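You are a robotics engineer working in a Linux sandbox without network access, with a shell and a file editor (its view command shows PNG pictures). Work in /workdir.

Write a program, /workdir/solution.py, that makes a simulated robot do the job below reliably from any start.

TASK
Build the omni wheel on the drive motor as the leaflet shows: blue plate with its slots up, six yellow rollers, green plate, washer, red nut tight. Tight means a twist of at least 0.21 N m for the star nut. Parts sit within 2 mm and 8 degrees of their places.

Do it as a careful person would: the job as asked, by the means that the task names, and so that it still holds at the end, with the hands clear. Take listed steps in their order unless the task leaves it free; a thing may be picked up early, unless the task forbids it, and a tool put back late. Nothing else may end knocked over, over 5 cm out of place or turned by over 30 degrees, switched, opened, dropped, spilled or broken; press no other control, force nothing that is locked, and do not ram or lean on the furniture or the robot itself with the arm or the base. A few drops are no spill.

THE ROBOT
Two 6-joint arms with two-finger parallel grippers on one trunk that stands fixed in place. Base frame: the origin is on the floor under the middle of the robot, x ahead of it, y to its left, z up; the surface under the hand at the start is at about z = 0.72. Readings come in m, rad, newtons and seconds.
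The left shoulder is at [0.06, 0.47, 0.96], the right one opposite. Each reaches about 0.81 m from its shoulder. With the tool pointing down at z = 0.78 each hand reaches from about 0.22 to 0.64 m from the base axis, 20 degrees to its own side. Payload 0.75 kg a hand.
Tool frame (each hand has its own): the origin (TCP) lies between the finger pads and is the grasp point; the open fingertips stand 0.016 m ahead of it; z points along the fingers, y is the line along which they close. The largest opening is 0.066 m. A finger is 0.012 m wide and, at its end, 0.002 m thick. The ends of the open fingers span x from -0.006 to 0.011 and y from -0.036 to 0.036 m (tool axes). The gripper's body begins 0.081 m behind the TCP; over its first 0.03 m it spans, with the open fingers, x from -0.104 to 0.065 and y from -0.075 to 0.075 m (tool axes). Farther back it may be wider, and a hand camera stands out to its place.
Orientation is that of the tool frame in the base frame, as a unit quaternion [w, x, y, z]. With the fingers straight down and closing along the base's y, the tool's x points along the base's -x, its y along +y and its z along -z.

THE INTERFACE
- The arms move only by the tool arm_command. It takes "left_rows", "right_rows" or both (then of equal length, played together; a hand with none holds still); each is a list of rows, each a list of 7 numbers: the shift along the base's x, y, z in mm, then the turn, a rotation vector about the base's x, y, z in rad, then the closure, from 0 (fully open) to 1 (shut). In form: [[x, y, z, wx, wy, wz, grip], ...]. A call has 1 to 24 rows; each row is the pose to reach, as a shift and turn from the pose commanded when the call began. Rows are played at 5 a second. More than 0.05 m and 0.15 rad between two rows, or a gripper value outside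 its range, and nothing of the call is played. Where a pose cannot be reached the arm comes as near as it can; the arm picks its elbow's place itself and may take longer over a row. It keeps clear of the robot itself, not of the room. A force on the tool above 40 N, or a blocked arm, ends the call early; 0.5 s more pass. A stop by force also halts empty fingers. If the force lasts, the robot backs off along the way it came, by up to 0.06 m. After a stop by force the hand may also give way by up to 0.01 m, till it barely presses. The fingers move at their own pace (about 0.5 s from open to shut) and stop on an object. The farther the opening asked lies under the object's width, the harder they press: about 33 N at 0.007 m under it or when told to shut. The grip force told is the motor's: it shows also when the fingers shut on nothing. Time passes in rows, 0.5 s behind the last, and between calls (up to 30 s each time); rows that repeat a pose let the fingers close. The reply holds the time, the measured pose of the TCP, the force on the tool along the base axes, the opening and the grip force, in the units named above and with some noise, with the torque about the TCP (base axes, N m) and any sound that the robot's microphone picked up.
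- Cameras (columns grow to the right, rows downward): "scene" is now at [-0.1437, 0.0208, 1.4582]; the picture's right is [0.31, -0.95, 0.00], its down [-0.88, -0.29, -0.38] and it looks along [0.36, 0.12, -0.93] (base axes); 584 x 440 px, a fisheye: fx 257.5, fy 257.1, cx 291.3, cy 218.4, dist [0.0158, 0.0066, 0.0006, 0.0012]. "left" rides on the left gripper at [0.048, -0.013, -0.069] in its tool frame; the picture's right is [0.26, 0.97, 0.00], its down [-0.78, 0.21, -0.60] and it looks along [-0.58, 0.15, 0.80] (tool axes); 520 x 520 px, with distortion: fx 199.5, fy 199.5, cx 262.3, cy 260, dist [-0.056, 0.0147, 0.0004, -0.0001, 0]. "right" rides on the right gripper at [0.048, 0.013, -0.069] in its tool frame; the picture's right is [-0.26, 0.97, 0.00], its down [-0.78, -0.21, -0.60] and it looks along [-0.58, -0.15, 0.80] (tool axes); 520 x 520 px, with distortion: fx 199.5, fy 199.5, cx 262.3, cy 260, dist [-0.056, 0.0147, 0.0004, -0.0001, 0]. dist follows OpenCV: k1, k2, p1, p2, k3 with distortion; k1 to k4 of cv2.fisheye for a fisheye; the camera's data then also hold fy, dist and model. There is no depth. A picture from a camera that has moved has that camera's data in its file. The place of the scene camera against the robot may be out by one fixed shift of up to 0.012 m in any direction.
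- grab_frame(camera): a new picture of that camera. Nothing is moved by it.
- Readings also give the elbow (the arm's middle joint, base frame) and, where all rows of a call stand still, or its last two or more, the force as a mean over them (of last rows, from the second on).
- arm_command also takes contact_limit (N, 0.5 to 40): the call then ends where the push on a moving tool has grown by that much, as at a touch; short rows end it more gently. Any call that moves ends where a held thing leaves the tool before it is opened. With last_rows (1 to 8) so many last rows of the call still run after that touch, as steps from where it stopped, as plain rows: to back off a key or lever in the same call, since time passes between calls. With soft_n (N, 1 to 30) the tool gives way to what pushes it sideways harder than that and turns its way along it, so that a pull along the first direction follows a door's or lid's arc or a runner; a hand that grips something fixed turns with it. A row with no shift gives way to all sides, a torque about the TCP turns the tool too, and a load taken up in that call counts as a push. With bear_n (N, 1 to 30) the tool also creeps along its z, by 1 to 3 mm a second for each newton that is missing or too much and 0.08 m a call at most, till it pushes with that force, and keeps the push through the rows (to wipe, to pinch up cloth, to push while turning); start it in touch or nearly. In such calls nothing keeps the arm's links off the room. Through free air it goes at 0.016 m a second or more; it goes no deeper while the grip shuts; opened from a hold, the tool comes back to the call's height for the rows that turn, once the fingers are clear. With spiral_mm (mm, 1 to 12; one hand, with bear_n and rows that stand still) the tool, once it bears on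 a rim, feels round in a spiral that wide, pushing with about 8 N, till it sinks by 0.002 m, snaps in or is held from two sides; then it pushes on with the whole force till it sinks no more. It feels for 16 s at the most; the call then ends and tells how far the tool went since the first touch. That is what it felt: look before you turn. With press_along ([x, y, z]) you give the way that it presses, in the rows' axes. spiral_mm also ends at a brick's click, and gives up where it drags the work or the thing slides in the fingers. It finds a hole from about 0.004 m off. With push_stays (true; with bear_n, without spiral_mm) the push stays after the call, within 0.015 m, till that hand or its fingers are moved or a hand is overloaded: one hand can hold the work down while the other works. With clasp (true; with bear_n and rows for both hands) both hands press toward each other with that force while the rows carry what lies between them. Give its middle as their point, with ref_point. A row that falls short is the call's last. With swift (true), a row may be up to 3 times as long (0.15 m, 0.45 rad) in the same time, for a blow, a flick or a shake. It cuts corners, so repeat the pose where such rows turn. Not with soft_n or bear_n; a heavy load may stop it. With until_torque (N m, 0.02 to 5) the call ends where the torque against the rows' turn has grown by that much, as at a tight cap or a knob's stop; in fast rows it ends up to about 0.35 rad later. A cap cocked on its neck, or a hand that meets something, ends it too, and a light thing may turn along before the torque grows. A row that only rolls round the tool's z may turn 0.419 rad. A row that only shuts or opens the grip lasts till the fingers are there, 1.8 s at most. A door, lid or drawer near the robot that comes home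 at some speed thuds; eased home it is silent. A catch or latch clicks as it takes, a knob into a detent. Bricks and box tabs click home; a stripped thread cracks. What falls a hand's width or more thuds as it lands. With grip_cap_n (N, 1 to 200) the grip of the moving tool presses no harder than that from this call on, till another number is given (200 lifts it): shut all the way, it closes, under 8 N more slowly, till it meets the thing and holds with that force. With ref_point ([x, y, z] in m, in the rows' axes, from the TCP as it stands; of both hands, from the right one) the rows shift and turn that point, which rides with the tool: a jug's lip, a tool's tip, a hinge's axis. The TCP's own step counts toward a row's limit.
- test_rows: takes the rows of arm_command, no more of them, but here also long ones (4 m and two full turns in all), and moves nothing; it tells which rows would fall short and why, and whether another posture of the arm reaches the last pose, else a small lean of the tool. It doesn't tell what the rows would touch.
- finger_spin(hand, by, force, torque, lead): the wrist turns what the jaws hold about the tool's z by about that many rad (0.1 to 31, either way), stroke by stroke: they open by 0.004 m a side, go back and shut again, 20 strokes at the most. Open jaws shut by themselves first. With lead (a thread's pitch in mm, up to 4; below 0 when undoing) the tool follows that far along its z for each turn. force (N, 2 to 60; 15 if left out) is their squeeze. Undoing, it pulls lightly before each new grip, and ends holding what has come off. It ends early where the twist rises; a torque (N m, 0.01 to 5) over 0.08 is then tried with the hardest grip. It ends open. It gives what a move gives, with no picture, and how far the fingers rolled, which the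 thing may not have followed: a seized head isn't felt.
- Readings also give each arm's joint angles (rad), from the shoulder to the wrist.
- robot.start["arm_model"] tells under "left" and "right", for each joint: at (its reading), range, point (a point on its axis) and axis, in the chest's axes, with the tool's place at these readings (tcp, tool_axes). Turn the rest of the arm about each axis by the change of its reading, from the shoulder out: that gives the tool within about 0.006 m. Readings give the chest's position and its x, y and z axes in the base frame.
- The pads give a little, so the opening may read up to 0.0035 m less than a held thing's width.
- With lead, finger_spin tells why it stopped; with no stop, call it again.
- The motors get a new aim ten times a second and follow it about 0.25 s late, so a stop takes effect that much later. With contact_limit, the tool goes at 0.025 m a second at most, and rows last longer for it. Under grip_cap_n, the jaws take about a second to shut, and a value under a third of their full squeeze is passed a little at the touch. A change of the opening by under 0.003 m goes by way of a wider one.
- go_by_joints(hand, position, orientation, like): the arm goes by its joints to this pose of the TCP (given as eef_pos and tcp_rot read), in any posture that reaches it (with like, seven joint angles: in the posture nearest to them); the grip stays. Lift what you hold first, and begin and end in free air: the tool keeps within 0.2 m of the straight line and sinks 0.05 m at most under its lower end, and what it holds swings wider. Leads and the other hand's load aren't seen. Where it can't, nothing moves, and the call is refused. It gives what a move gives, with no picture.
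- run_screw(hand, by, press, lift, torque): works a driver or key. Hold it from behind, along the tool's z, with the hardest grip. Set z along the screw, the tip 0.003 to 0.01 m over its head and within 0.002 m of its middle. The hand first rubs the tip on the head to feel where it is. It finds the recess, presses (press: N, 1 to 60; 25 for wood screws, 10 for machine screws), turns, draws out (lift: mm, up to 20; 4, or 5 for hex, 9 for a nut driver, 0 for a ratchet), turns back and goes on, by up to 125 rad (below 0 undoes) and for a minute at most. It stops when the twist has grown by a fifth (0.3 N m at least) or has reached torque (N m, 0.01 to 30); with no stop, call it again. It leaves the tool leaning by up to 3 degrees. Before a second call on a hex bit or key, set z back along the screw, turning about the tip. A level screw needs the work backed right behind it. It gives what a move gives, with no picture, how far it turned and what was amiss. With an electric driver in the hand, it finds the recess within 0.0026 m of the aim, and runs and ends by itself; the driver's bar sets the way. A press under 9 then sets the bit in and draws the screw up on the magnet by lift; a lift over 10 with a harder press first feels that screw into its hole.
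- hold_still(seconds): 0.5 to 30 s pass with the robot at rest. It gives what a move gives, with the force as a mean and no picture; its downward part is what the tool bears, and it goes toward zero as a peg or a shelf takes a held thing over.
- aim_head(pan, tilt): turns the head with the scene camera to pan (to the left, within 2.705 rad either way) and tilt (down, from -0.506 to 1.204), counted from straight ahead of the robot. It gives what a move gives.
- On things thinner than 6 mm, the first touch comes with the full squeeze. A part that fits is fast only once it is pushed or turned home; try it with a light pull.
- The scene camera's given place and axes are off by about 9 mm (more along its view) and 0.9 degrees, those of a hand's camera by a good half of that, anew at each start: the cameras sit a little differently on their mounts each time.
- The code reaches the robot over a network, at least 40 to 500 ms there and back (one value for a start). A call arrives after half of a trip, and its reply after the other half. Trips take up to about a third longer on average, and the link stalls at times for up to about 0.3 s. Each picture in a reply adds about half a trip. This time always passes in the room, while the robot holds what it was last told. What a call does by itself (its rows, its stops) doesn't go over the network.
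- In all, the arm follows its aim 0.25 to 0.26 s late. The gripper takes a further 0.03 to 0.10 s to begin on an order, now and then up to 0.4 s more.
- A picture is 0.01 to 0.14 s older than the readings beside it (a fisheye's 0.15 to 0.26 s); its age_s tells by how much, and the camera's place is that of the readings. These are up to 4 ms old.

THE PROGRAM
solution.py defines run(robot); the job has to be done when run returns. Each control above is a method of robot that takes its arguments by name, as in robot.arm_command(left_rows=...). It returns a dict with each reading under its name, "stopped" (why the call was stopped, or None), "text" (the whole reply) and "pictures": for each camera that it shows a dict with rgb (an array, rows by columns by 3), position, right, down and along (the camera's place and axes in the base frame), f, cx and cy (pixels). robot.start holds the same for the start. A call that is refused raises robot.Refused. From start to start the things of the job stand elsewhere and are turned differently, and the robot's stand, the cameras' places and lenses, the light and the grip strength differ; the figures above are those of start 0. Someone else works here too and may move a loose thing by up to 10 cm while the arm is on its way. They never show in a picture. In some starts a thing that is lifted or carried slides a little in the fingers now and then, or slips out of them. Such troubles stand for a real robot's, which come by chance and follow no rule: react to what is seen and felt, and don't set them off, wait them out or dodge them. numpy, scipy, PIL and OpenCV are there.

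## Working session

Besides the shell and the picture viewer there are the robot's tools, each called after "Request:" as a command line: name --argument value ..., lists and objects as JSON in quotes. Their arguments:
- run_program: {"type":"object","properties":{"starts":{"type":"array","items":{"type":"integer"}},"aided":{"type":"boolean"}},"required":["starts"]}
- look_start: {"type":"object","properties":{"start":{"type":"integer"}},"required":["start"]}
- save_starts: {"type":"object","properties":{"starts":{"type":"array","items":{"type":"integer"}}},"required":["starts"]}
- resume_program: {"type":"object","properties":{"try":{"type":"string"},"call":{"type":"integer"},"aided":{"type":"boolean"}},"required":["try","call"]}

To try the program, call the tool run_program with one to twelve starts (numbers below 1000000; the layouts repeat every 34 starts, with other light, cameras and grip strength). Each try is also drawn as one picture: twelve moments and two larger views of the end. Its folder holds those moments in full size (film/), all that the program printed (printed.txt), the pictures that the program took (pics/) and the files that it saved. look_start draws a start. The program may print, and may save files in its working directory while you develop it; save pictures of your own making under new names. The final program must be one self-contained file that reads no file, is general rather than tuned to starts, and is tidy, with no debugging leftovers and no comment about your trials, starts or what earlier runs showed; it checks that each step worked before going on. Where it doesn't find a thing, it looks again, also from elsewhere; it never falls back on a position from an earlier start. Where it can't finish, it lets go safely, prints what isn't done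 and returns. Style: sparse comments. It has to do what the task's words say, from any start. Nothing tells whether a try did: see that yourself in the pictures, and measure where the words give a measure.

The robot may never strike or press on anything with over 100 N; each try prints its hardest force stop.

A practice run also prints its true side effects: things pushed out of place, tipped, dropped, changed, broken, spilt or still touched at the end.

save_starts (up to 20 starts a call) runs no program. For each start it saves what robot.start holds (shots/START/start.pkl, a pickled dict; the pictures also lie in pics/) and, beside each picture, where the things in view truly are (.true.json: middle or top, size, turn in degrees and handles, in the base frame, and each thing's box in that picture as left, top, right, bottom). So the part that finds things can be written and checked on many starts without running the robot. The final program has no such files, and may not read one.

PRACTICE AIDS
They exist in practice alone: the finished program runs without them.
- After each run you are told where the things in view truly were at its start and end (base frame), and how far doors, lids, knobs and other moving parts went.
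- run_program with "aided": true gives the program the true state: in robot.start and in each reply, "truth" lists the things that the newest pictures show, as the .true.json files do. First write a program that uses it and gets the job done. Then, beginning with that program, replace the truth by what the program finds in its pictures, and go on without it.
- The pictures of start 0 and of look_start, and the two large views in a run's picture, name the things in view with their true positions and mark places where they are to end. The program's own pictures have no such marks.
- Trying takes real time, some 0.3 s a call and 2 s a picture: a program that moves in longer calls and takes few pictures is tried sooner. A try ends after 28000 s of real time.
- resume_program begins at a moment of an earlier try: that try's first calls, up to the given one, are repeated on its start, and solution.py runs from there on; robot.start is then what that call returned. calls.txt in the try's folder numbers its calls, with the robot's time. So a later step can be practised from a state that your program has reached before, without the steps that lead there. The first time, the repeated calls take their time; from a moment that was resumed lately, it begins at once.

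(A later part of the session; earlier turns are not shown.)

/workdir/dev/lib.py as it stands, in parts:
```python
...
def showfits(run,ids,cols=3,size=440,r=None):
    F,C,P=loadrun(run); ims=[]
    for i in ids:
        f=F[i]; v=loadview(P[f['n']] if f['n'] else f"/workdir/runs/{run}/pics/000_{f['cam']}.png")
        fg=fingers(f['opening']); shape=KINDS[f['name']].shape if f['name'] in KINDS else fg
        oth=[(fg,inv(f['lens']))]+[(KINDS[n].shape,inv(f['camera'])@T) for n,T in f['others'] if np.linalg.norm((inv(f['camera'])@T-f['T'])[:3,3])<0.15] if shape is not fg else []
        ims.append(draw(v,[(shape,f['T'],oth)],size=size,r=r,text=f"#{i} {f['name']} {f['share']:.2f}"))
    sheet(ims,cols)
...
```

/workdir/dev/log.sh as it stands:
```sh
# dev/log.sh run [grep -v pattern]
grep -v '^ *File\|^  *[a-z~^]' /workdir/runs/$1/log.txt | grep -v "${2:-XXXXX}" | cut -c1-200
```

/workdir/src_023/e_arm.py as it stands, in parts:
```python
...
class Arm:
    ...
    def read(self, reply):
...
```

```bash
cd /workdir && sh dev/log.sh 023_start64 "follow\|checkpoint\|gate\|slide" | awk '$1>=383 && $1<=419' | cut -c1-200
```

```text
 383      fit#167 washer pic 383 share 0.85 n 30 odd 2 blur 2.1 d [-0.7, 1.1, 0.3, 1.0, 0.1, -0.1]
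 383   715 held [-0.0, -0.2, -0.4, 0.5, 0.9, -0.3] washer@[398.4, -104.6, 770.1] yaw 1.6 tilt 1.3 | err [2.4, 5.4, 0.1] yaw 0.0 tilt 2
 385      fit#168 washer pic 385 share 0.77 n 27 odd 0 blur 0.7 d [-0.0, -0.1, 0.1, 0.0, -0.0, 0.1]
 385      fit#169 washer pic 385 share 0.76 n 27 odd 0 blur 7.9 d [-0.1, -0.2, 0.2, 0.1, -0.4, 0.2]
 385   719 held [0.0, -0.3, -0.3, 0.5, 0.9, -0.3] washer@[451.7, 170.1, 874.0] yaw 75.5 tilt 0.6 | err [-0.3, 2.1, 0.0] yaw 0.0 tilt 0
 385      fit#170 motor pic 385 share 0.80 n 108 odd 1 blur 1.7 d [0.0, -1.4, -0.4, 0.1, 0.0, 0.0]
 388      fit#171 washer pic 388 share 0.78 n 28 odd 0 blur 0.7 d [-0.1, -0.1, 0.2, 0.0, -0.0, -0.0]
 388      fit#172 washer pic 388 share 0.85 n 29 odd 8 blur 7.9 d [1.6, -10.4, -2.6, 6.2, 1.0, 4.1]
 388   724 held [0.0, -0.3, -0.2, 0.5, 0.9, -0.3] washer@[454.9, 167.2, 857.4] yaw 75.6 tilt 0.3 | err [-0.1, 2.2, 0.4] yaw -0.0 tilt 1
 388      fit#173 motor pic 388 share 0.83 n 143 odd 6 blur 0.3 d [0.2, 0.6, 0.3, 0.1, 0.2, -0.0]
 395      fit#174 washer pic 395 share 0.78 n 28 odd 0 blur 0.7 d [-0.0, -0.0, 0.2, -0.0, -0.0, 0.0]
 395      fit#175 washer pic 395 share 0.81 n 12 odd 8 blur 7.9 d [3.3, -10.0, -2.7, -1.3, -1.6, 3.9]
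 395   733 held [-0.0, -0.3, -0.2, 0.5, 0.9, -0.3] washer@[454.9, 169.3, 854.2] yaw 75.3 tilt 0.1 | err [-0.1, 2.3, 0.2] yaw -0.0 tilt 1
 395      fit#176 motor pic 395 share 0.82 n 139 odd 2 blur 0.2 d [0.1, 0.0, -0.2, 0.1, 0.2, 0.0]
 402      fit#177 washer pic 402 share 0.78 n 28 odd 0 blur 0.7 d [-0.0, -0.0, 0.1, 0.0, -0.0, 0.0]
 402      fit#178 washer pic 402 share 0.77 n 28 odd 0 blur 7.9 d [-0.0, -0.1, 0.3, 0.0, -0.4, 0.1]
 402   743 held [-0.0, -0.3, -0.2, 0.5, 0.9, -0.3] washer@[452.8, 166.9, 857.1] yaw 75.5 tilt 0.1 | err [-0.2, 1.9, 0.1] yaw -0.0 tilt 1
 402      fit#179 motor pic 402 share 0.83 n 150 odd 3 blur 0.2 d [-0.2, 0.0, -0.4, 0.1, 0.0, -0.0]
 404   747 landed [-0.6, -0.2, -0.5, 0.1, -0.0, 0.5]
 405   748 wiggle 18.906514669285833
 406   753 wiggled 16.548012802131584
 407   755 wiggle 16.630631851144773
 408   760 wiggled 11.615880175034453
 409   762 wiggle 10.425411428014563
 410   767 wiggled 4.592322783106062
 410   767 down 4.592322783106062
 414      fit#180 washer pic 414 share 0.81 n 33 odd 24 blur 2.3 d [2.9, 7.7, -3.7, -0.6, -0.8, -2.3]
 416      fit#181 motor pic 416 share 0.98 n 107 odd 2 blur 1.0 d [1.0, -1.0, 1.6, -0.0, 0.1, 0.1]
 416      fit#182 washer pic 416 share 0.80 n 28 odd 16 blur 1.8 d [1.1, 6.4, -2.9, 1.4, -1.0, -1.2]
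 416      fit#183 washer pic 416 share 0.86 n 35 odd 4 blur 5.7 d [1.5, 7.8, -5.4, -0.1, 0.1, -0.0]
 418      fit#184 motor pic 418 share 0.95 n 104 odd 2 blur 1.0 d [0.1, 0.5, -0.6, -0.2, 0.1, -0.1]
 418      fit#185 washer pic 418 share 0.26 n 8 odd 9 blur 2.3 d [2.6, -5.1, 3.5, -1.0, -0.3, 0.3]
 418      fit#186 washer pic 418 share 0.75 n 25 odd 6 blur 5.8 d [7.2, -7.1, -0.9, -2.4, -5.0, -4.2]
 418   780 sits [-3.6, 4.9, 4.9, -8.0, 4.3, -0.7] washer@[449.6, 173.7, 832.8] yaw 75.0 tilt 9.1 | err [-13.4, -6.3, 8.8] yaw -0.0 tilt 48
 418   780 trouble the washer doesn't sit right
 419   782 sits [-3.6, 4.9, 4.9, -8.0, 4.3, -0.7] washer@[449.6, 173.7, 832.8] yaw 75.0 tilt 9.1 | err [-13.4, -6.3, 8.8] yaw -0.0 tilt 48
 419   782 choose [[3.1]]
 419   782 plan left washer@[449.6, 173.7, 832.8] yaw 75.0 tilt 9.1 | err [-13.4, -6.3, 8.8] yaw -0.0 tilt 48 2 0
```

```bash
cd /workdir && cat > tmp/s.py <<'E'
exec(open('/workdir/dev/lib.py').read())
showfits('023_start64',[167,168,171,172,177,179,180,183,186],3,420,r=75)
E
python3 tmp/s.py
```

```text
(no output)
```

View /workdir/tmp/a.png

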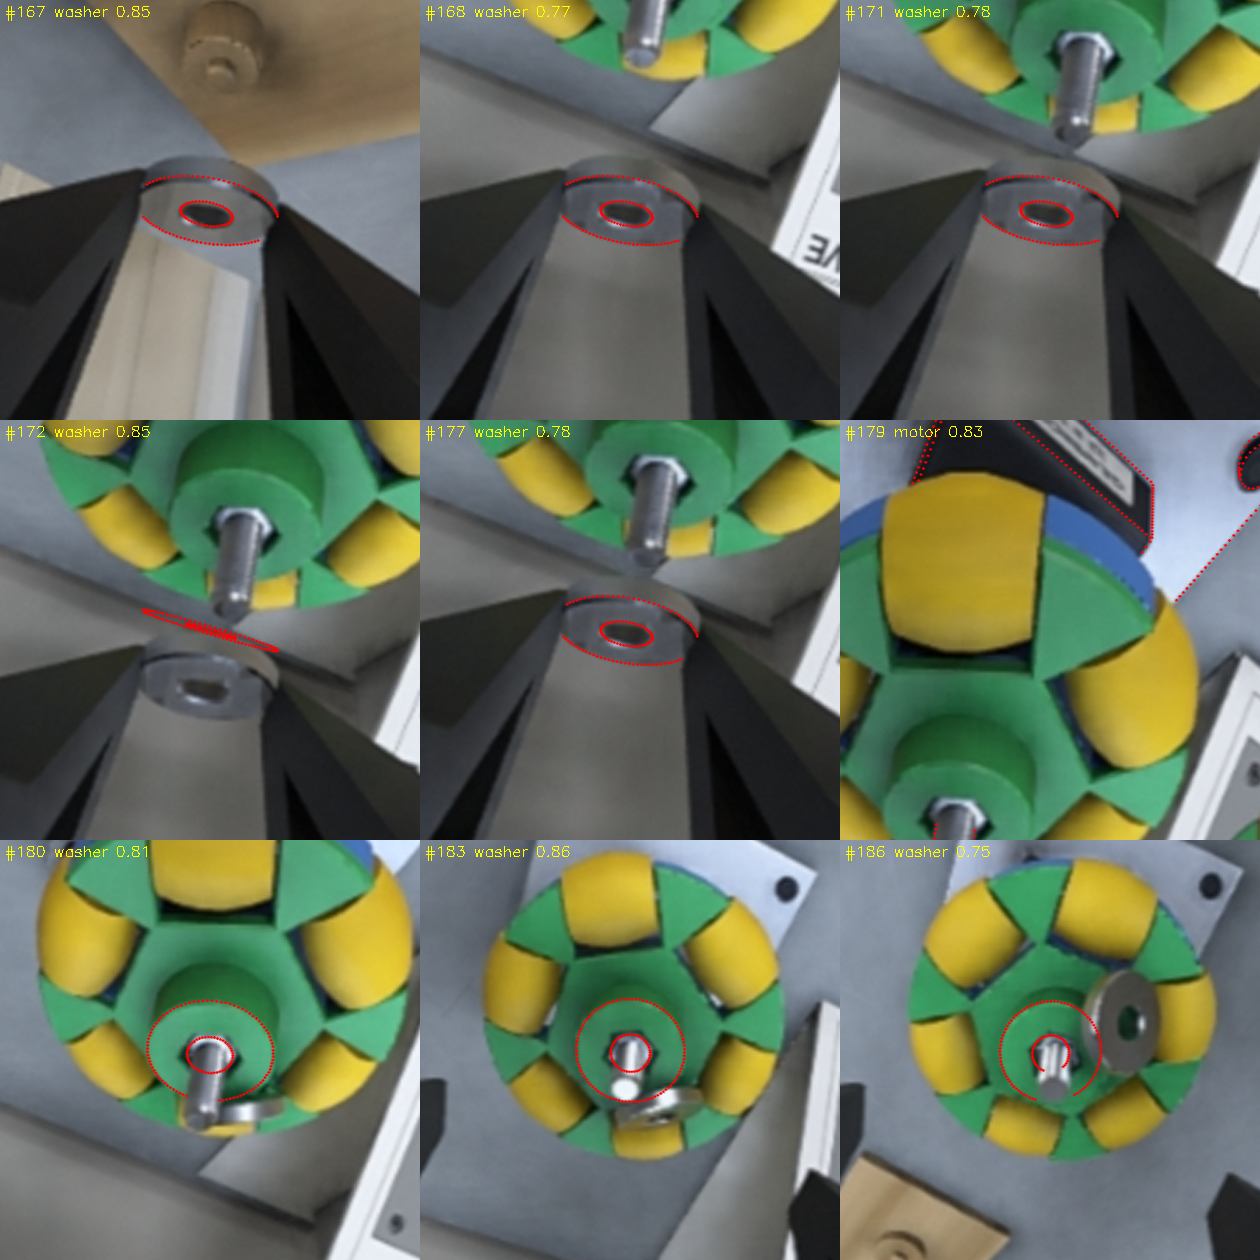

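```bash
cd /workdir && sh dev/log.sh 023_start35 "fit#\|follow\|slide\|checkpoint\|gate\|landed\| held " | cut -c1-190 | tail -90
```

```text
 141   516 seen roller@[559.4, 30.7, 730.5] yaw -10.2 tilt 11.4 | err [-3.6, 7.7, -0.5] yaw -16.2 tilt 18
 144   521 seen roller@[559.4, 30.7, 730.5] yaw -10.0 tilt 10.7 | err [-3.6, 7.7, -0.5] yaw -16.0 tilt 18
 151   531 seen roller@[559.5, 32.1, 728.9] yaw -6.1 tilt 1.4 | err [-3.5, 9.1, -2.1] yaw -12.1 tilt 17
 151   531 trouble out of reach
 153   535 pinch left -1.2 [-0.5893  0.4675 -2.0919  0.8296]
 153   535 pinch right -0.7 [ 0.9626  0.6675  1.9382 -0.9658]
 153   535 shadow roller@[559.5, 32.1, 728.9] yaw -6.1 tilt 1.4 | err [-3.5, 9.1, -2.1] yaw -12.1 tilt 17 28.7 inf
 153   535 shadow roller@[624.9, -66.9, 728.8] yaw 25.8 tilt 0.1 | err [-0.1, 10.1, -1.2] yaw 0.8 tilt 0 4.8 4.9
 153   535 plan left roller@[559.5, 32.1, 728.9] yaw -6.1 tilt 1.4 | err [-3.5, 9.1, -2.1] yaw -12.1 tilt 17 25 aside
 153   535 pinch left -1.2 [-0.5865  0.4673 -2.0937  0.8256]
 158   580 seen roller@[561.0, 28.2, 729.4] yaw 7.8 tilt 9.8 | err [-2.0, 5.2, -1.6] yaw 1.8 tilt 17
 158   580 pinch left -1.4 [-0.6257  0.5094 -2.014   1.1613]
 160   585 seen roller@[560.9, 27.9, 729.1] yaw 8.1 tilt 10.8 | err [-2.1, 4.9, -1.9] yaw 2.1 tilt 17
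 160   585 pinch left -1.4 [-0.6307  0.5099 -2.005   1.2767]
 162   590 seen roller@[561.0, 28.1, 728.9] yaw 7.8 tilt 11.1 | err [-2.0, 5.1, -2.1] yaw 1.8 tilt 17
 162   590 pinch left -1.4 [-0.6253  0.5093 -2.0118  1.2308]
 165   596 seen roller@[560.6, 28.3, 729.2] yaw 7.4 tilt 11.9 | err [-2.4, 5.3, -1.8] yaw 1.4 tilt 17
 169   601 pinch left -1.4 [-0.6323  0.5054 -2.0079  1.7953]
 169   601 pinch right -0.2 [ 1.0263  0.6752  2.0233 -1.9399]
 169   601 shadow roller@[560.6, 28.3, 729.2] yaw 7.4 tilt 11.9 | err [-2.4, 5.3, -1.8] yaw 1.4 tilt 17 32.2 inf
 169   601 shadow roller@[624.9, -67.0, 728.8] yaw 25.8 tilt 0.1 | err [-0.1, 10.0, -1.2] yaw 0.8 tilt 0 4.8 4.9
 169   601 plan right roller@[560.6, 28.3, 729.2] yaw 7.4 tilt 11.9 | err [-2.4, 5.3, -1.8] yaw 1.4 tilt 17 25 aside
 169   601 pinch right -0.1 [ 1.0432  0.6827  2.0454 -1.8695]
 174   644 seen roller@[560.6, 29.7, 730.0] yaw 6.5 tilt 12.3 | err [-2.4, 6.7, -1.0] yaw 0.5 tilt 17
 174   644 pinch right 0.4 [ 1.0397  0.6892  2.0036 -2.0065]
 176   648 seen roller@[560.1, 29.6, 730.4] yaw 6.8 tilt 12.9 | err [-2.9, 6.6, -0.6] yaw 0.8 tilt 17
 176   648 pinch right 0.8 [ 1.0502  0.693   2.0023 -1.624 ]
 179   654 seen roller@[560.0, 30.2, 729.4] yaw 6.5 tilt 13.1 | err [-3.0, 7.2, -1.6] yaw 0.5 tilt 17
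 186   664 seen roller@[559.8, 30.4, 729.2] yaw 6.7 tilt 12.3 | err [-2.2, 7.4, -1.8] yaw 0.7 tilt 15
 193   674 seen roller@[559.7, 31.2, 729.1] yaw 6.2 tilt 0.5 | err [-2.3, 8.2, -0.9] yaw 0.2 tilt 12
 197   680 pinch left -1.3 [-0.5927  0.4819 -2.0753  2.6187]
 197   680 pinch right -0.3 [ 0.9496  0.6629  1.9471 -1.9223]
 197   680 shadow roller@[559.7, 31.2, 729.1] yaw 6.2 tilt 0.5 | err [-2.3, 8.2, -0.9] yaw 0.2 tilt 12 33.3 inf
 197   680 shadow roller@[625.0, -67.0, 728.8] yaw 25.8 tilt 0.1 | err [-0.0, 10.0, -1.2] yaw 0.8 tilt 0 4.8 5.0
 197   680 plan left roller@[559.7, 31.2, 729.1] yaw 6.2 tilt 0.5 | err [-2.3, 8.2, -0.9] yaw 0.2 tilt 12 25 aside
 197   680 pinch left -1.2 [-0.5922  0.4808 -2.0762  2.5924]
 202   722 seen roller@[560.0, 30.4, 730.5] yaw 6.9 tilt 0.5 | err [-2.0, 7.4, 0.5] yaw 0.9 tilt 12
 202   722 pinch left -1.1 [-0.6007  0.4887 -2.0703  2.6075]
 204   726 seen roller@[560.1, 30.1, 729.7] yaw 6.6 tilt 0.3 | err [-1.9, 7.1, -0.3] yaw 0.6 tilt 12
 204   726 pinch left -1.2 [-0.6072  0.4914 -2.0542  2.4539]
 207   732 seen roller@[560.2, 30.1, 729.9] yaw 6.5 tilt 0.4 | err [-1.8, 7.1, -0.1] yaw 0.5 tilt 12
 210   736 seen roller@[560.1, 30.1, 730.2] yaw 6.4 tilt 0.4 | err [-1.9, 7.1, 0.2] yaw 0.4 tilt 12
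 213   740 seen roller@[560.1, 30.2, 730.3] yaw 6.4 tilt 0.4 | err [-1.9, 7.2, 0.3] yaw 0.4 tilt 12
 217   746 pinch left -1.1 [-0.6164  0.4888 -2.0487  0.8554]
 217   746 pinch right 0.6 [ 1.0031  0.6756  1.9586 -0.8159]
 217   746 shadow roller@[560.1, 30.2, 730.3] yaw 6.4 tilt 0.4 | err [-1.9, 7.2, 0.3] yaw 0.4 tilt 12 35.9 inf
 217   746 shadow roller@[625.1, -67.1, 728.9] yaw 25.8 tilt 0.1 | err [0.1, 9.9, -1.1] yaw 0.8 tilt 0 4.8 5.0
 217   746 plan right roller@[560.1, 30.2, 730.3] yaw 6.4 tilt 0.4 | err [-1.9, 7.2, 0.3] yaw 0.4 tilt 12 25 aside
 217   746 pinch right 0.7 [ 0.9857  0.6709  1.9536 -0.8773]
 222   788 seen roller@[560.1, 30.4, 730.0] yaw 6.2 tilt 0.3 | err [-1.9, 7.4, -0.0] yaw 0.2 tilt 12
 222   788 pinch right 0.4 [ 0.9737  0.6684  1.9533 -0.9333]
 225   795 seen roller@[560.2, 30.8, 729.8] yaw 5.8 tilt 0.2 | err [-1.8, 7.8, -0.2] yaw -0.2 tilt 12
 232   805 seen roller@[560.2, 31.0, 729.6] yaw 5.5 tilt 0.2 | err [-1.8, 8.0, -0.4] yaw -0.5 tilt 12
 241   819 pinch left -1.2 [-0.6084  0.4812 -2.0615  1.1326]
 241   819 pinch right 0.2 [ 0.9364  0.6674  1.9544 -1.7591]
 241   819 shadow roller@[560.2, 31.0, 729.6] yaw 5.5 tilt 0.2 | err [-1.8, 8.0, -0.4] yaw -0.5 tilt 12 37.7 inf
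 241   819 shadow roller@[625.1, -67.1, 729.0] yaw 25.8 tilt 0.1 | err [0.1, 9.9, -1.0] yaw 0.8 tilt 0 4.8 5.0
 241   819 plan left roller@[560.2, 31.0, 729.6] yaw 5.5 tilt 0.2 | err [-1.8, 8.0, -0.4] yaw -0.5 tilt 12 25 aside
 241   819 pinch left -1.1 [-0.6099  0.4828 -2.0571  1.1631]
 246   858 seen roller@[563.6, 29.0, 729.5] yaw 27.9 tilt 0.2 | err [-1.4, 7.0, -1.5] yaw -1.1 tilt 26
 246   858 pinch left -1.7 [-0.5874  0.5299 -2.0397  1.3284]
 248   863 seen roller@[563.6, 28.8, 728.9] yaw 27.6 tilt 0.2 | err [-1.4, 6.8, -2.1] yaw -1.4 tilt 26
 248   863 pinch left -1.8 [-0.5867  0.5313 -2.0356  1.326 ]
 253   872 pinch left -1.9 [-0.5792  0.5348 -2.0451  0.918 ]
 253   872 pinch right -0.3 [ 0.8308  0.6599  1.9951 -1.3194]
 253   872 shadow roller@[563.6, 28.8, 728.9] yaw 27.6 tilt 0.2 | err [-1.4, 6.8, -2.1] yaw -1.4 tilt 26 41.3 inf
 253   872 shadow roller@[625.1, -67.1, 729.0] yaw 25.8 tilt 0.1 | err [0.1, 9.9, -1.0] yaw 0.8 tilt 0 4.8 5.0
 253   872 plan right roller@[563.6, 28.8, 728.9] yaw 27.6 tilt 0.2 | err [-1.4, 6.8, -2.1] yaw -1.4 tilt 26 25 aside
 253   872 pinch right -0.2 [ 0.8274  0.6592  2.002  -1.409 ]
 258   908 seen roller@[563.9, 29.8, 729.4] yaw 29.1 tilt 0.0 | err [-1.1, 7.8, -1.6] yaw 0.1 tilt 26
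 258   908 pinch right 0.1 [ 0.8298  0.6673  1.99   -1.6961]
 260   913 seen roller@[563.7, 30.0, 729.4] yaw 29.2 tilt 0.0 | err [-1.3, 8.0, -1.6] yaw 0.2 tilt 26
 260   913 pinch right 0.1 [ 0.8356  0.6675  1.9869 -1.5251]
 262   917 seen roller@[563.6, 29.9, 729.6] yaw 29.2 tilt 0.0 | err [-1.4, 7.9, -1.4] yaw 0.2 tilt 26
 262   917 pinch right 0.3 [ 0.8387  0.6678  1.985  -1.5244]
 265   924 seen roller@[564.3, 30.0, 728.7] yaw 29.2 tilt 0.1 | err [-1.7, 9.0, -1.3] yaw 0.2 tilt 34
 270   932 pinch left -2.2 [-0.5651  0.538  -2.0669  1.9934]
 270   932 pinch right -0.6 [0.8151 0.6669 1.9845 4.451 ]
 270   932 shadow roller@[564.3, 30.0, 728.7] yaw 29.2 tilt 0.1 | err [-1.7, 9.0, -1.3] yaw 0.2 tilt 34 43.2 inf
 270   932 shadow roller@[625.1, -67.0, 728.9] yaw 25.8 tilt 0.1 | err [0.1, 10.0, -1.1] yaw 0.8 tilt 0 4.8 5.0
 270   932 plan left roller@[564.3, 30.0, 728.7] yaw 29.2 tilt 0.1 | err [-1.7, 9.0, -1.3] yaw 0.2 tilt 34 25 aside
 270   932 pinch left -2.1 [-0.5678  0.5333 -2.0644  1.8776]
 275   971 seen roller@[566.7, 26.3, 730.7] yaw 30.2 tilt 0.1 | err [-1.3, 8.3, 0.7] yaw -0.8 tilt 56
 275   971 pinch left -2.5 [-0.586   0.5842 -2.0051  1.5753]
 277   976 seen roller@[566.9, 26.0, 729.1] yaw 30.6 tilt 0.1 | err [-1.1, 8.0, -0.9] yaw -0.4 tilt 56
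 277   976 pinch left -3.0 [-0.5807  0.5982 -1.9988  1.5926]
 277   976 trouble the roller can't be gripped that way
 277   976 Traceback (most recent call last):
<run_path>.Hopeless: the roller can't be gripped that way
```

```bash
cd /workdir && cat src/g_room.py src/i_scene.py; sed -n 1,107p src/b_view.py | grep -n "def colour" -A28
```

```text
# ---------------------------------------------------------------- keeping clear

def lattice(xs, ys, zs, pad):
    return np.array([[x, y, z, pad] for x in xs for y in ys for z in zs]) * MM


def finger_points():
    rows = [lattice([25], [8, 26], [-51], 4)]
    for h in (0, 2, 4, 7, 10, 14, 18, 23, 29, 36, 44, 54, 66, 78):
        (x0, y0, z), *_, (x1, y1, _) = finger_section(min(h, 60))
        rows.append(lattice(np.linspace(x0, x1, 5), np.linspace(y0, y1, 2 + h // 20), [16.16 - h], 0.05 * h))
    return np.vstack(rows)


# Rows of x, y, z and a radius, in the tool's frame.
FINGER = finger_points()
GRIPPER = np.vstack([lattice([-13, 13], np.linspace(-67, 67, 11), [-86, -103], 12),
                     lattice([-35, -55], [-13, 13], [-108, -125], 14),
                     lattice([-73, -93], [-13, 13], [-91, -115], 14),
                     lattice([35, 54], [-13, 13], [-74, -85], 14),
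                     lattice([0], [0], [-135, -155, -178, -200], 42)])

LEAFLET_FACE = pose((-0.096, 0, 0), ry(0.505))
# The leaflet's stand counts from the table under its middle; wall, window sill and table count from the motor.
STAND = Shape([apply(LEAFLET_FACE, box((-3, -214, -20), (200, 214, 306)))], 1.0)
STAND_ROOM = Shape([apply(LEAFLET_FACE, box((-3, -230, -20), (200, 230, 320)))], 1.0)
WALL = Shape([box((193, -1500, -500), (600, 1500, 1500)), box((135, -275, 270), (300, 1500, 325))], 1.0)
# The robot's own deck and the feet of its arms, with the room that it keeps around them.
DECK = Shape([box((-500, -700, 0), (198, 700, 824))]
             + [lathe([(120, 800), (120, 910)], 12) + [0.06, y, 0] for y in (-0.47, 0.47)], 1.0)
TABLE_X, TABLE_Y = (-0.205, 0.195), (-0.38, 0.54)
SLAB = Shape([box((-2000, -2000, -300), (2000, 2000, 0))], 1.0)
CRUISE = 30 * MM


class Hand:
    """The hand as bunches of small balls in the tool's frame, with a part of some kind held at pose T."""

    def __init__(self, opening, margin=0.0, kind=None, T=None):
        one = FINGER + [0, opening / 2, 0, 0]
        sets = [GRIPPER, one, one * [1, -1, 1, 1]]
        if kind:
            load = apply(T, kind.shape.points[::len(kind.shape.points) // 70])
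            sets.append(np.c_[load, np.zeros(len(load))])
        bunches = [self.bunched(balls + [0, 0, 0, margin]) for balls in sets]
        self.balls = np.concatenate(bunches)
        self.body = np.arange(len(self.balls)) < len(bunches[0])
        self.middles = self.balls[..., :3].mean(1)
        self.radii = (np.linalg.norm(self.balls[..., :3] - self.middles[:, None], axis=-1) + self.balls[..., 3]).max(1)

    def bunched(self, balls):
        if len(balls) <= 24:
            return np.resize(balls, (1, 24, 4))
        balls = balls[np.argsort(balls[:, np.ptp(balls[:, :3], axis=0).argmax()])]
        return np.concatenate([self.bunched(half) for half in np.array_split(balls, 2)])

    def clearance(self, chain, qs, obstacles):
        """How far body and forearm, and how far fingers and load stay from the obstacles at some joint angles.

        The obstacles are pairs of shape and pose; 30 mm is as good as more."""
        frames = [chain.frames(q) for q in qs]
        tools = np.array([T for T, _, _ in frames])
        turns, places = tools[:, :3, :3].swapaxes(1, 2), tools[:, None, :3, 3]
        fore = np.linspace(*np.array([joints[2:4] for _, _, joints in frames]).swapaxes(0, 1), 8, axis=1)
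        middles = np.concatenate([self.middles @ turns + places, fore], 1)
        radii, count = np.r_[self.radii, np.full(8, 0.04)], len(self.radii)
        room = np.full(middles.shape[:2], 0.03)
        for shape, T in obstacles:
            i, j = np.nonzero(((middles - T[:3, 3]) ** 2).sum(-1) < (shape.size + 0.03 + radii) ** 2)
            if len(i):
                back = inv(T)
                far = shape.depth(apply(back, middles[i, j])) - radii[j]
                near = (far < room[i, j]) & (j < count)
                if near.any():
                    balls = self.balls[j[near]]
                    X = apply(back, balls[..., :3] @ turns[i[near]] + places[i[near]])
                    far[near] = (shape.depth(X.reshape(-1, 3)).reshape(-1, 24) - balls[..., 3]).min(1)
                room[i, j] = np.minimum(room[i, j], far)
        body = np.r_[self.body, np.ones(8, bool)]
        return room[:, body].min(1), room[:, ~body].min(1), middles

    def lowest(self, T):
        """The height of the body's lowest point, and that of the fingers'."""
        z = apply(T, self.balls[..., :3])[..., 2]
        return (z - self.balls[..., 3])[self.body].min(), z[~self.body].min()


class Router:
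    """Finds joint angles to pass on a clear way from q0 to q1."""

    ROOM = 0.018
    WEIGHTS = np.array([60, 60, 40, 20, 20, 10])

    def __init__(self, chain, q0, q1, hand, obstacles):
        self.chain, self.hand = chain, hand
        self.obstacles = obstacles + [(SLAB, pose(UP * (TABLE + CRUISE)))]
        wide, fine, self.ends = hand.clearance(chain, [q0, q1], self.obstacles)
        self.slack = np.minimum(np.minimum(wide, fine), self.ROOM) - 2 * MM
        self.widening = 0.08
        # The ways found out of either end.
        self.trees = [[q0]], [[q1]]

    def length(self, a, b):
        return np.abs(b - a) @ self.WEIGHTS

    def clear(self, a, b):
        qs = np.linspace(a, b, 2 + int(self.length(a, b)))
        for some in (qs[::-9], qs[1::3], qs[::3], qs[2::3]):
            if len(some):
                wide, fine, middles = self.hand.clearance(self.chain, some, self.obstacles)
                # Close to either end the way may be as narrow as it is there.
                away = np.linalg.norm(middles[:, None] - self.ends, axis=-1).max(-1)
                if (np.minimum(wide, fine) < np.minimum((self.slack + self.widening * away).min(1), self.ROOM)).any():
                    return False
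        return True

    def plain(self):
        """Tries going straight, then rising and drawing back at either end."""
        rises, costs, tried = (0.0, 0.025, 0.07, 0.14), ([0.0], [0.0]), set()
        for back in (None, 0.0, 0.05, 0.11, 0.2):
            for tree, cost in zip(self.trees, costs) if back is not None else ():
                T = self.chain.fk(tree[0][0])
                sides = [unit((self.chain.shoulder - T[:3, 3]) * [1, 1, 0]), flat(np.pi), flat(-1.9)] if back else [UP]
                for d in (back * side + up * UP for up in rises[not back:] for side in sides):
                    q = self.chain.ik(shifted(T, d))
                    if self.chain.ease(q) > 0:
                        way = next((way for way in tree[:1] + tree[:0:-1][:4] if self.clear(way[-1], q)), None)
                        if way:
                            tree.append(way + [q])
                            cost.append(np.linalg.norm(d) + 0.05 * len(way))
            for _, i, j in sorted((a + b, i, j) for i, a in enumerate(costs[0]) for j, b in enumerate(costs[1])):
                a, b = self.trees[0][i], self.trees[1][j]
                if (i, j) not in tried and self.clear(a[-1], b[-1]):
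                    return a + b[::-1]
                tried.add((i, j))
        return None

    def winding(self):
        """Grows the ways by random steps till two of them meet."""
        self.widening, dice = 0.03, np.random.default_rng(0)
        for _ in range(2500):
            tree, other = sorted(self.trees, key=lambda tree: len(tree) * dice.random())
            way, aim = tree[int(len(tree) * dice.random() ** 0.5)], other[dice.integers(len(other))][-1]
            q = self.chain.ik(nudged(self.chain.fk(way[-1] + 0.25 * dice.random() * (aim - way[-1])),
                                     dice.normal(size=6) * np.repeat([0.012, 0.1], 3)))
            if self.chain.ease(q) > 0.02 and self.clear(way[-1], q):
                tree.append(way + [q])
                near = min(other, key=lambda way: self.length(way[-1], q))
                if self.clear(q, near[-1]):
                    return self.straightened(tree[-1] + near[::-1] if tree is self.trees[0] else near + tree[-1][::-1])
        return None

    def straightened(self, way):
        if len(way) < 3:
            return way
        reach = next((i for i in range(len(way) - 1, 1, -1) if self.clear(way[0], way[i])), 1)
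        return way[:1] + self.straightened(way[reach:])


def easiest(arm, poses, hand, obstacles, rise=0.0, most_lean=47 * DEG, bold=False):
    """The strain and the index of the least awkward of some poses of the tool, each reached from above.

    If bold, a joint may come close to its limit and a finger may brush something, at a high strain."""
    least, brush = (0.02, 4.5 * MM) if bold else (0.04, -0.3 * MM)
    ranked = []
    for i, T in enumerate(poses):
        lean = np.arccos(np.clip(-T[2, 2], -1, 1))
        ease = arm.chain.ease(arm.true.ik(T)) if lean < most_lean else 0
        if ease > least:
            ranked.append((2 * lean ** 2, ease, i))
    best = (np.inf, None)
    for strain, ease, i in sorted(ranked, key=lambda r: r[0] + 0.35 / r[1]):
        if strain + 0.35 / ease + 0.4 >= best[0]:
            break
        body, tips = hand.lowest(poses[i])
        if tips < TABLE - 0.5 * MM:
            continue
        qs = [arm.true.ik(shifted(poses[i], s * rise * UP)) for s in ((0, 0.15, 0.45, 1) if rise else (0,))]
        ease = min(map(arm.chain.ease, qs))
        if ease < least:
            continue
        wide, fine, _ = hand.clearance(arm.true, qs, obstacles)
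        # Boards and things not yet seen are lower than this.
        wide, fine = min(wide.min(), 3 * (body - TABLE - 0.017)), fine.min()
        if wide > 1 * MM and fine > -brush:
            strain += 0.012 / (wide + 0.002) + 0.002 / (max(fine, 0) + 0.001) + 6 * max(0.3 - fine / MM, 0)
            best = min(best, (strain + 0.35 / ease, i))
    return best


def pinch(arm, roller, obstacles, rise, start=None):
    """Searches all tilts of the hand for the most room to pinch a roller at pose roller, near start if that is given.

    Gives the room, the tool's pose and a start for the next search."""
    hand, dice = Hand(PINCH.opening), np.random.default_rng(0)

    def tool(x):
        R = rz(x[0]) @ ry(-x[1]) @ rz(x[2]) @ DOWN
        return pose(roller[:3, 3] - R @ (TIP + [3 * MM * np.sin(x[3]), 0, -2 * MM]), R)

    def room(x):
        T = tool(x)
        qs = [arm.true.ik(shifted(T, s * rise * UP)) for s in (0, 0.4, 1)]
        body, tips = hand.lowest(T)
        least = min(0.2 * (min(map(arm.chain.ease, qs)) - 0.025), tips - TABLE + 3 * MM, body - TABLE - 0.017,
                    0.05 * (0.65 - abs(T[:3, 1] @ roller[:3, 0])))
        if least < -0.02:
            return least - 1
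        wide, fine, _ = hand.clearance(arm.true, qs, obstacles)
        return min(least, wide.min(), fine.min() + 2 * MM)

    def climb(x, step):
        best = room(x)
        for k in range(250):
            y = x + dice.normal(size=4) * [1, 0.5, 1, 5] * step * 0.988 ** k
            best, x = max((best, x), (room(y), y), key=lambda b: b[0])
        return best, tool(x), x

    if start is not None:
        return climb(start, 0.04)
    toward = heading(roller[:3, 3] - arm.true.shoulder)
    starts = sorted(dice.uniform([toward - 1.3, 0, -3.2, -1], [toward + 1.3, 1, 3.2, 1], (1200, 4)), key=room)
    return max((climb(x, 0.15) for x in starts[-4:]), key=lambda b: b[0])

# ---------------------------------------------------------------- finding things

LEAFLET = Shape([box((0, -210, 0), (1, 210, 300))], 4 * MM, creases=True)
# Coloured drawings on the leaflet: mm to the right of its middle, and up from its lower edge.
DRAWINGS = {"blue": [(-49, 216), (-18, 254)],
            "yellow": [(87, 254), (-194, 26), (-111, 26), (177, 60), (117, 60)],
            "green": [(152, 218), (186, 251), (-153, 22), (48, 95)],
            "red": [(-16, 123), (-51, 91), (48, 113), (147, 60)]}
BESIDE_LEAFLET = np.array([-0.087, -0.288, 0])


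def find_leaflet(view):
    """The pose on the table under the leaflet's middle, and a score for it from 0 to 1."""
    spots = [(cv2.GaussianBlur(cv2.dilate(view.colour(name), np.ones((3, 3))), (0, 0), 1.5),
              apply(LEAFLET_FACE, np.array([(0, -u, v) for u, v in at]) * MM)) for name, at in DRAWINGS.items()]
    feet = np.stack(np.meshgrid(np.arange(0.3, 0.85, 0.008), np.arange(-0.5, 0.9, 0.008), [TABLE]), -1).reshape(-1, 1, 3)
    best = (0.0, None)
    for yaw in np.arange(-12, 13, 3) * DEG:
        score = sum(np.sqrt(view.sample(image, view.pixels(feet + at @ rz(yaw).T))).mean(1) for image, at in spots) / 4
        best = max(best, (score.max(), pose(feet[score.argmax(), 0], rz(yaw))), key=lambda b: b[0])
    score, leaflet = best
    if leaflet is None:
        return None, 0.0
    T = inv(view.T) @ leaflet @ LEAFLET_FACE
    back = np.kron(np.eye(2), view.T[:3, :3].T)
    firm = back @ np.diag(np.array([0.03, 0.02, 0.02, 0.012, 0.012, 0.05]) ** -2) @ back.T
    leaflet = view.T @ fit_shape(view, LEAFLET, T, None, (), (T, firm), (5, 4, 3, 2, 2)).T @ inv(LEAFLET_FACE)
    return pose(leaflet[:3, 3], rz(heading(leaflet[:3, 0]))), score


def place_leaflet(views, T):
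    """Shifts and turns the leaflet on the table till its edges lie on those in the hands' pictures."""
    corners = np.array([(0, -210, 300), (0, -210, 0), (0, 210, 0), (0, 210, 300)]) * MM
    rim = np.vstack([np.linspace(a, b, 32)[1:-1] for a, b in zip(corners, corners[1:])])
    outward = np.repeat([[0, -1, 0], [0, 0, -1], [0, 1, 0]], 30, 0)
    for step, count in ((3 * MM, 9), (1 * MM, 3)):
        X = apply(LEAFLET_FACE, rim + outward * np.array([-1.8, -0.6, 0.6, 1.8])[:, None, None] * max(step, 2 * MM))
        shifts = np.mgrid[-count:count + 1, -count:count + 1, 0:1].reshape(3, -1).T * step
        tries = []
        for a in np.arange(-count, count + 1) * step / 0.24:
            turned, score = T @ pose(R=rz(a)), 0
            for view in views:
                P = apply(inv(view.T), apply(turned, X) + shifts[:, None, None])
                uv = view.project(P)
                c = np.log(view.sample(view.rgb, uv) + 20)
                seen = (view.inside(uv) & (P[..., 2] > 0.03) & (c.mean(-1) > np.log(60))).all(1)
                inner, outer = c[:, :2], c[:, 2:]
                rise = np.linalg.norm((inner - outer).mean(1), axis=-1) - np.linalg.norm(np.ptp(inner, axis=1), axis=-1)
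                score = score + (np.clip(rise, 0, 0.2) * seen).sum(1)
            tries.append((score.max(), shifted(turned, shifts[score.argmax()])))
        T = max(tries, key=lambda t: t[0])[1]
    return T


def find_motor(view, leaflet):
    """The motor's place in the head's picture."""
    near = apply(leaflet, BESIDE_LEAFLET)
    _, T = max((slide_outline(view, MOTOR.shape, inv(view.T) @ pose(near, rz(a * DEG)), None, (), 16)
                for a in range(-8, 9, 4)), key=lambda t: t[0])
    return view.on_level(view.pixels(apply(view.T @ T, 0.03 * UP)), TABLE + 0.03) - 0.03 * UP


def on_table(room, X, margin=0.0):
    x, y = np.moveaxis(apply(inv(room), X)[..., :2], -1, 0)
    return (x > TABLE_X[0] + margin) & (x < TABLE_X[1] - margin) & (y > TABLE_Y[0] + margin) & (y < TABLE_Y[1] - margin)


def bare_table(view, room):
    """Points on the table, and how far each lies from anything else that the picture shows."""
    step = 4 * MM
    x, y = np.meshgrid(np.arange(*TABLE_X, step), np.arange(*TABLE_Y, step))
    X = apply(room, np.dstack([x, y, 0 * x]))
    c = np.log(view.sample(view.rgb, view.pixels(X)) + 15)
    c -= np.median(c, (0, 1))
    light = c.mean(-1)
    bare = (np.ptp(c, axis=-1) < 0.17) & (np.abs(light) < 0.6) & (np.hypot(*np.gradient(light)) < 0.06)
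    return X.reshape(-1, 3), step * ndimage.distance_transform_edt(np.pad(bare, 1))[1:-1, 1:-1].ravel()


def sightings(view, kind, room, hidden, strength=0.45):
    """Middles of the patches of a part's colour that lie on the table, the most like it first.

    hidden holds shapes and their poses in the base frame, where patches don't count."""
    level = TABLE + kind.height / 2 + 0.004
    image = view.colour(kind.colour)
    v, u = np.nonzero(image > strength)
    rays = view.rays(np.c_[u, v])
    X = view.on_level(np.c_[u, v], level)
    ok = on_table(room, X, -0.03)
    for shape, T in hidden:
        far = shape.reach_from_camera(inv(view.T) @ T, rays[ok])
        ok[ok] = far > np.linalg.norm(X[ok] - view.T[:3, 3], axis=1) + 0.004
    mask = np.zeros(image.shape, np.uint8)
    mask[v[ok], u[ok]] = 1
    labels = ndimage.label(cv2.dilate(mask, np.ones((3, 3))))[0][v[ok], u[ok]]
    X, found = X[ok], []
    # Each pixel's share of the area as seen from the front.
    area = ((X - view.T[:3, 3]) ** 2).sum(1) / view.f.prod() * (1 if view.fisheye else rays[ok, 2] ** 3)
    whole = min(1.7 * kind.radius ** 2, 2600 * MM ** 2)
    for label in np.unique(labels):
        points, size = X[labels == label], area[labels == label].sum() / whole
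        if size < 0.15:
            continue
        count = int(np.clip(round(size + 0.1), 1, 6)) if kind is ROLLER else 1
        along = np.linalg.svd(points - points.mean(0), full_matrices=False)[2][0]
        for part in np.array_split(points[np.argsort(points @ along)], count):
            found.append((abs(np.log(size / count)), part.mean(0)))
    return [p for _, p in sorted(found, key=lambda f: f[0])]


def is_wooden(view, T):
    """Whether a ring like the washer at pose T has the colour of the wooden holder around it."""
    def warmth(radius, z):
        c = view.sample(view.balanced(), view.pixels(apply(T, prism(ring(radius, 24), z, z))))
        return (c[:, 0] - c[:, 2]) / (c.max(1) + 12)

    return np.median(warmth(8.6, 5)) > max(0.18, np.percentile(warmth(19, 0), 70) - 0.03)


def washer_sightings(view, room):
    """Places on the table where the picture shows a ring of the washer's size, the clearest first."""
    step, found = 0.8 * MM, []
    g = np.arange(-0.16, 0.16, step)
    x, y = np.meshgrid(g[200 - 22:200 + 23], g[200 - 22:200 + 23])
    r = np.hypot(x, y)
    rings = [np.exp(-0.5 * ((r - radius) / (0.6 * MM)) ** 2) for radius in (WASHER.radius, 4.6 * MM)]
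    rings = [(w / w.sum() * np.exp(-2j * np.arctan2(y, x))).astype(np.complex64) for w in rings]
    for level in TABLE + np.array([5, 15, 24]) * MM:
        X = view.on_level(view.size * [0.5, 0.38], level) + np.dstack([*np.meshgrid(g, g), np.zeros((len(g),) * 2)])
        uv = view.pixels(X)
        image = cv2.GaussianBlur(np.log(view.sample(view.rgb, uv) + 30), (0, 0), 0.9)
        dy, dx = np.gradient(image, axis=(0, 1))
        # Edge directions doubled, so that dark on light counts as light on dark does.
        edges = ((dx + 1j * dy) ** 2).sum(-1)
        edges = (edges / (np.abs(edges) + 0.04 ** 2)).astype(np.complex64)
        outer, inner = (cv2.filter2D(edges.real, -1, w.real) - cv2.filter2D(edges.imag, -1, w.imag) for w in rings)
        plastic = cv2.filter2D(view.sample(sum(map(view.colour, HUES)), uv), -1, (r < 0.011) / (r < 0.011).sum())
        score = np.minimum(outer, inner) * view.inside(uv, 10) * on_table(room, X) * (plastic < 0.3)
        peaks = np.argwhere((score == ndimage.maximum_filter(score, 25)) & (score > 0.2))
        found += [(score[i, j] + outer[i, j], X[i, j] - WASHER.height / 2 * UP) for i, j in peaks]
    return [p for _, p in sorted(found, key=lambda f: -f[0])[:4]]


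73:    def colour(self, name):
74-        """How much each pixel looks like the plastic of that colour, 0 to 1."""
75-        if name not in self.maps:
76-            rgb = cv2.GaussianBlur(self.balanced(), (0, 0), 0.6)
77-            middle, width, pale, full = HUES[name]
78-            off = wrap(cv2.cvtColor(rgb, cv2.COLOR_RGB2HSV)[..., 0] - middle, 360)
79-            strength = (rgb.max(-1) - rgb.min(-1)) / (rgb.max(-1) + 12)
80-            if name == "yellow":
81-                # Wood is more orange and paler.
82-                strength = strength + 0.012 * np.minimum(off + 11, 15)
83-            self.maps[name] = (ramp(np.abs(off), width + 8, width) * ramp(strength, pale, full)).astype(np.float32)
84-        return self.maps[name]
85-
86-    def slopes(self):
87-        """Gradients of the brightness, relative to it."""
88-        if "slopes" not in self.maps:
89-            grey = cv2.GaussianBlur(np.log(self.rgb.mean(-1) + 30), (0, 0), 0.9)
90-            self.maps["slopes"] = np.dstack(np.gradient(grey)[::-1])
91-        return self.maps["slopes"]
92-
93-    def balanced(self):
94-        """The picture with the colour cast taken out, going by its greyish parts."""
95-        if "balanced" not in self.maps:
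96-            px = self.rgb[::4, ::4].reshape(-1, 3)
97-            top, low = px.max(1), px.min(1)
98-            grey = px[(top > 50) & (top < 245) & (top - low < 0.33 * top)]
99-            cast = np.median(grey / grey.mean(1, keepdims=True), 0) if len(grey) > 200 else np.ones(3)
100-            self.maps["balanced"] = self.rgb / cast.astype(np.float32)
101-        return self.maps["balanced"]
```

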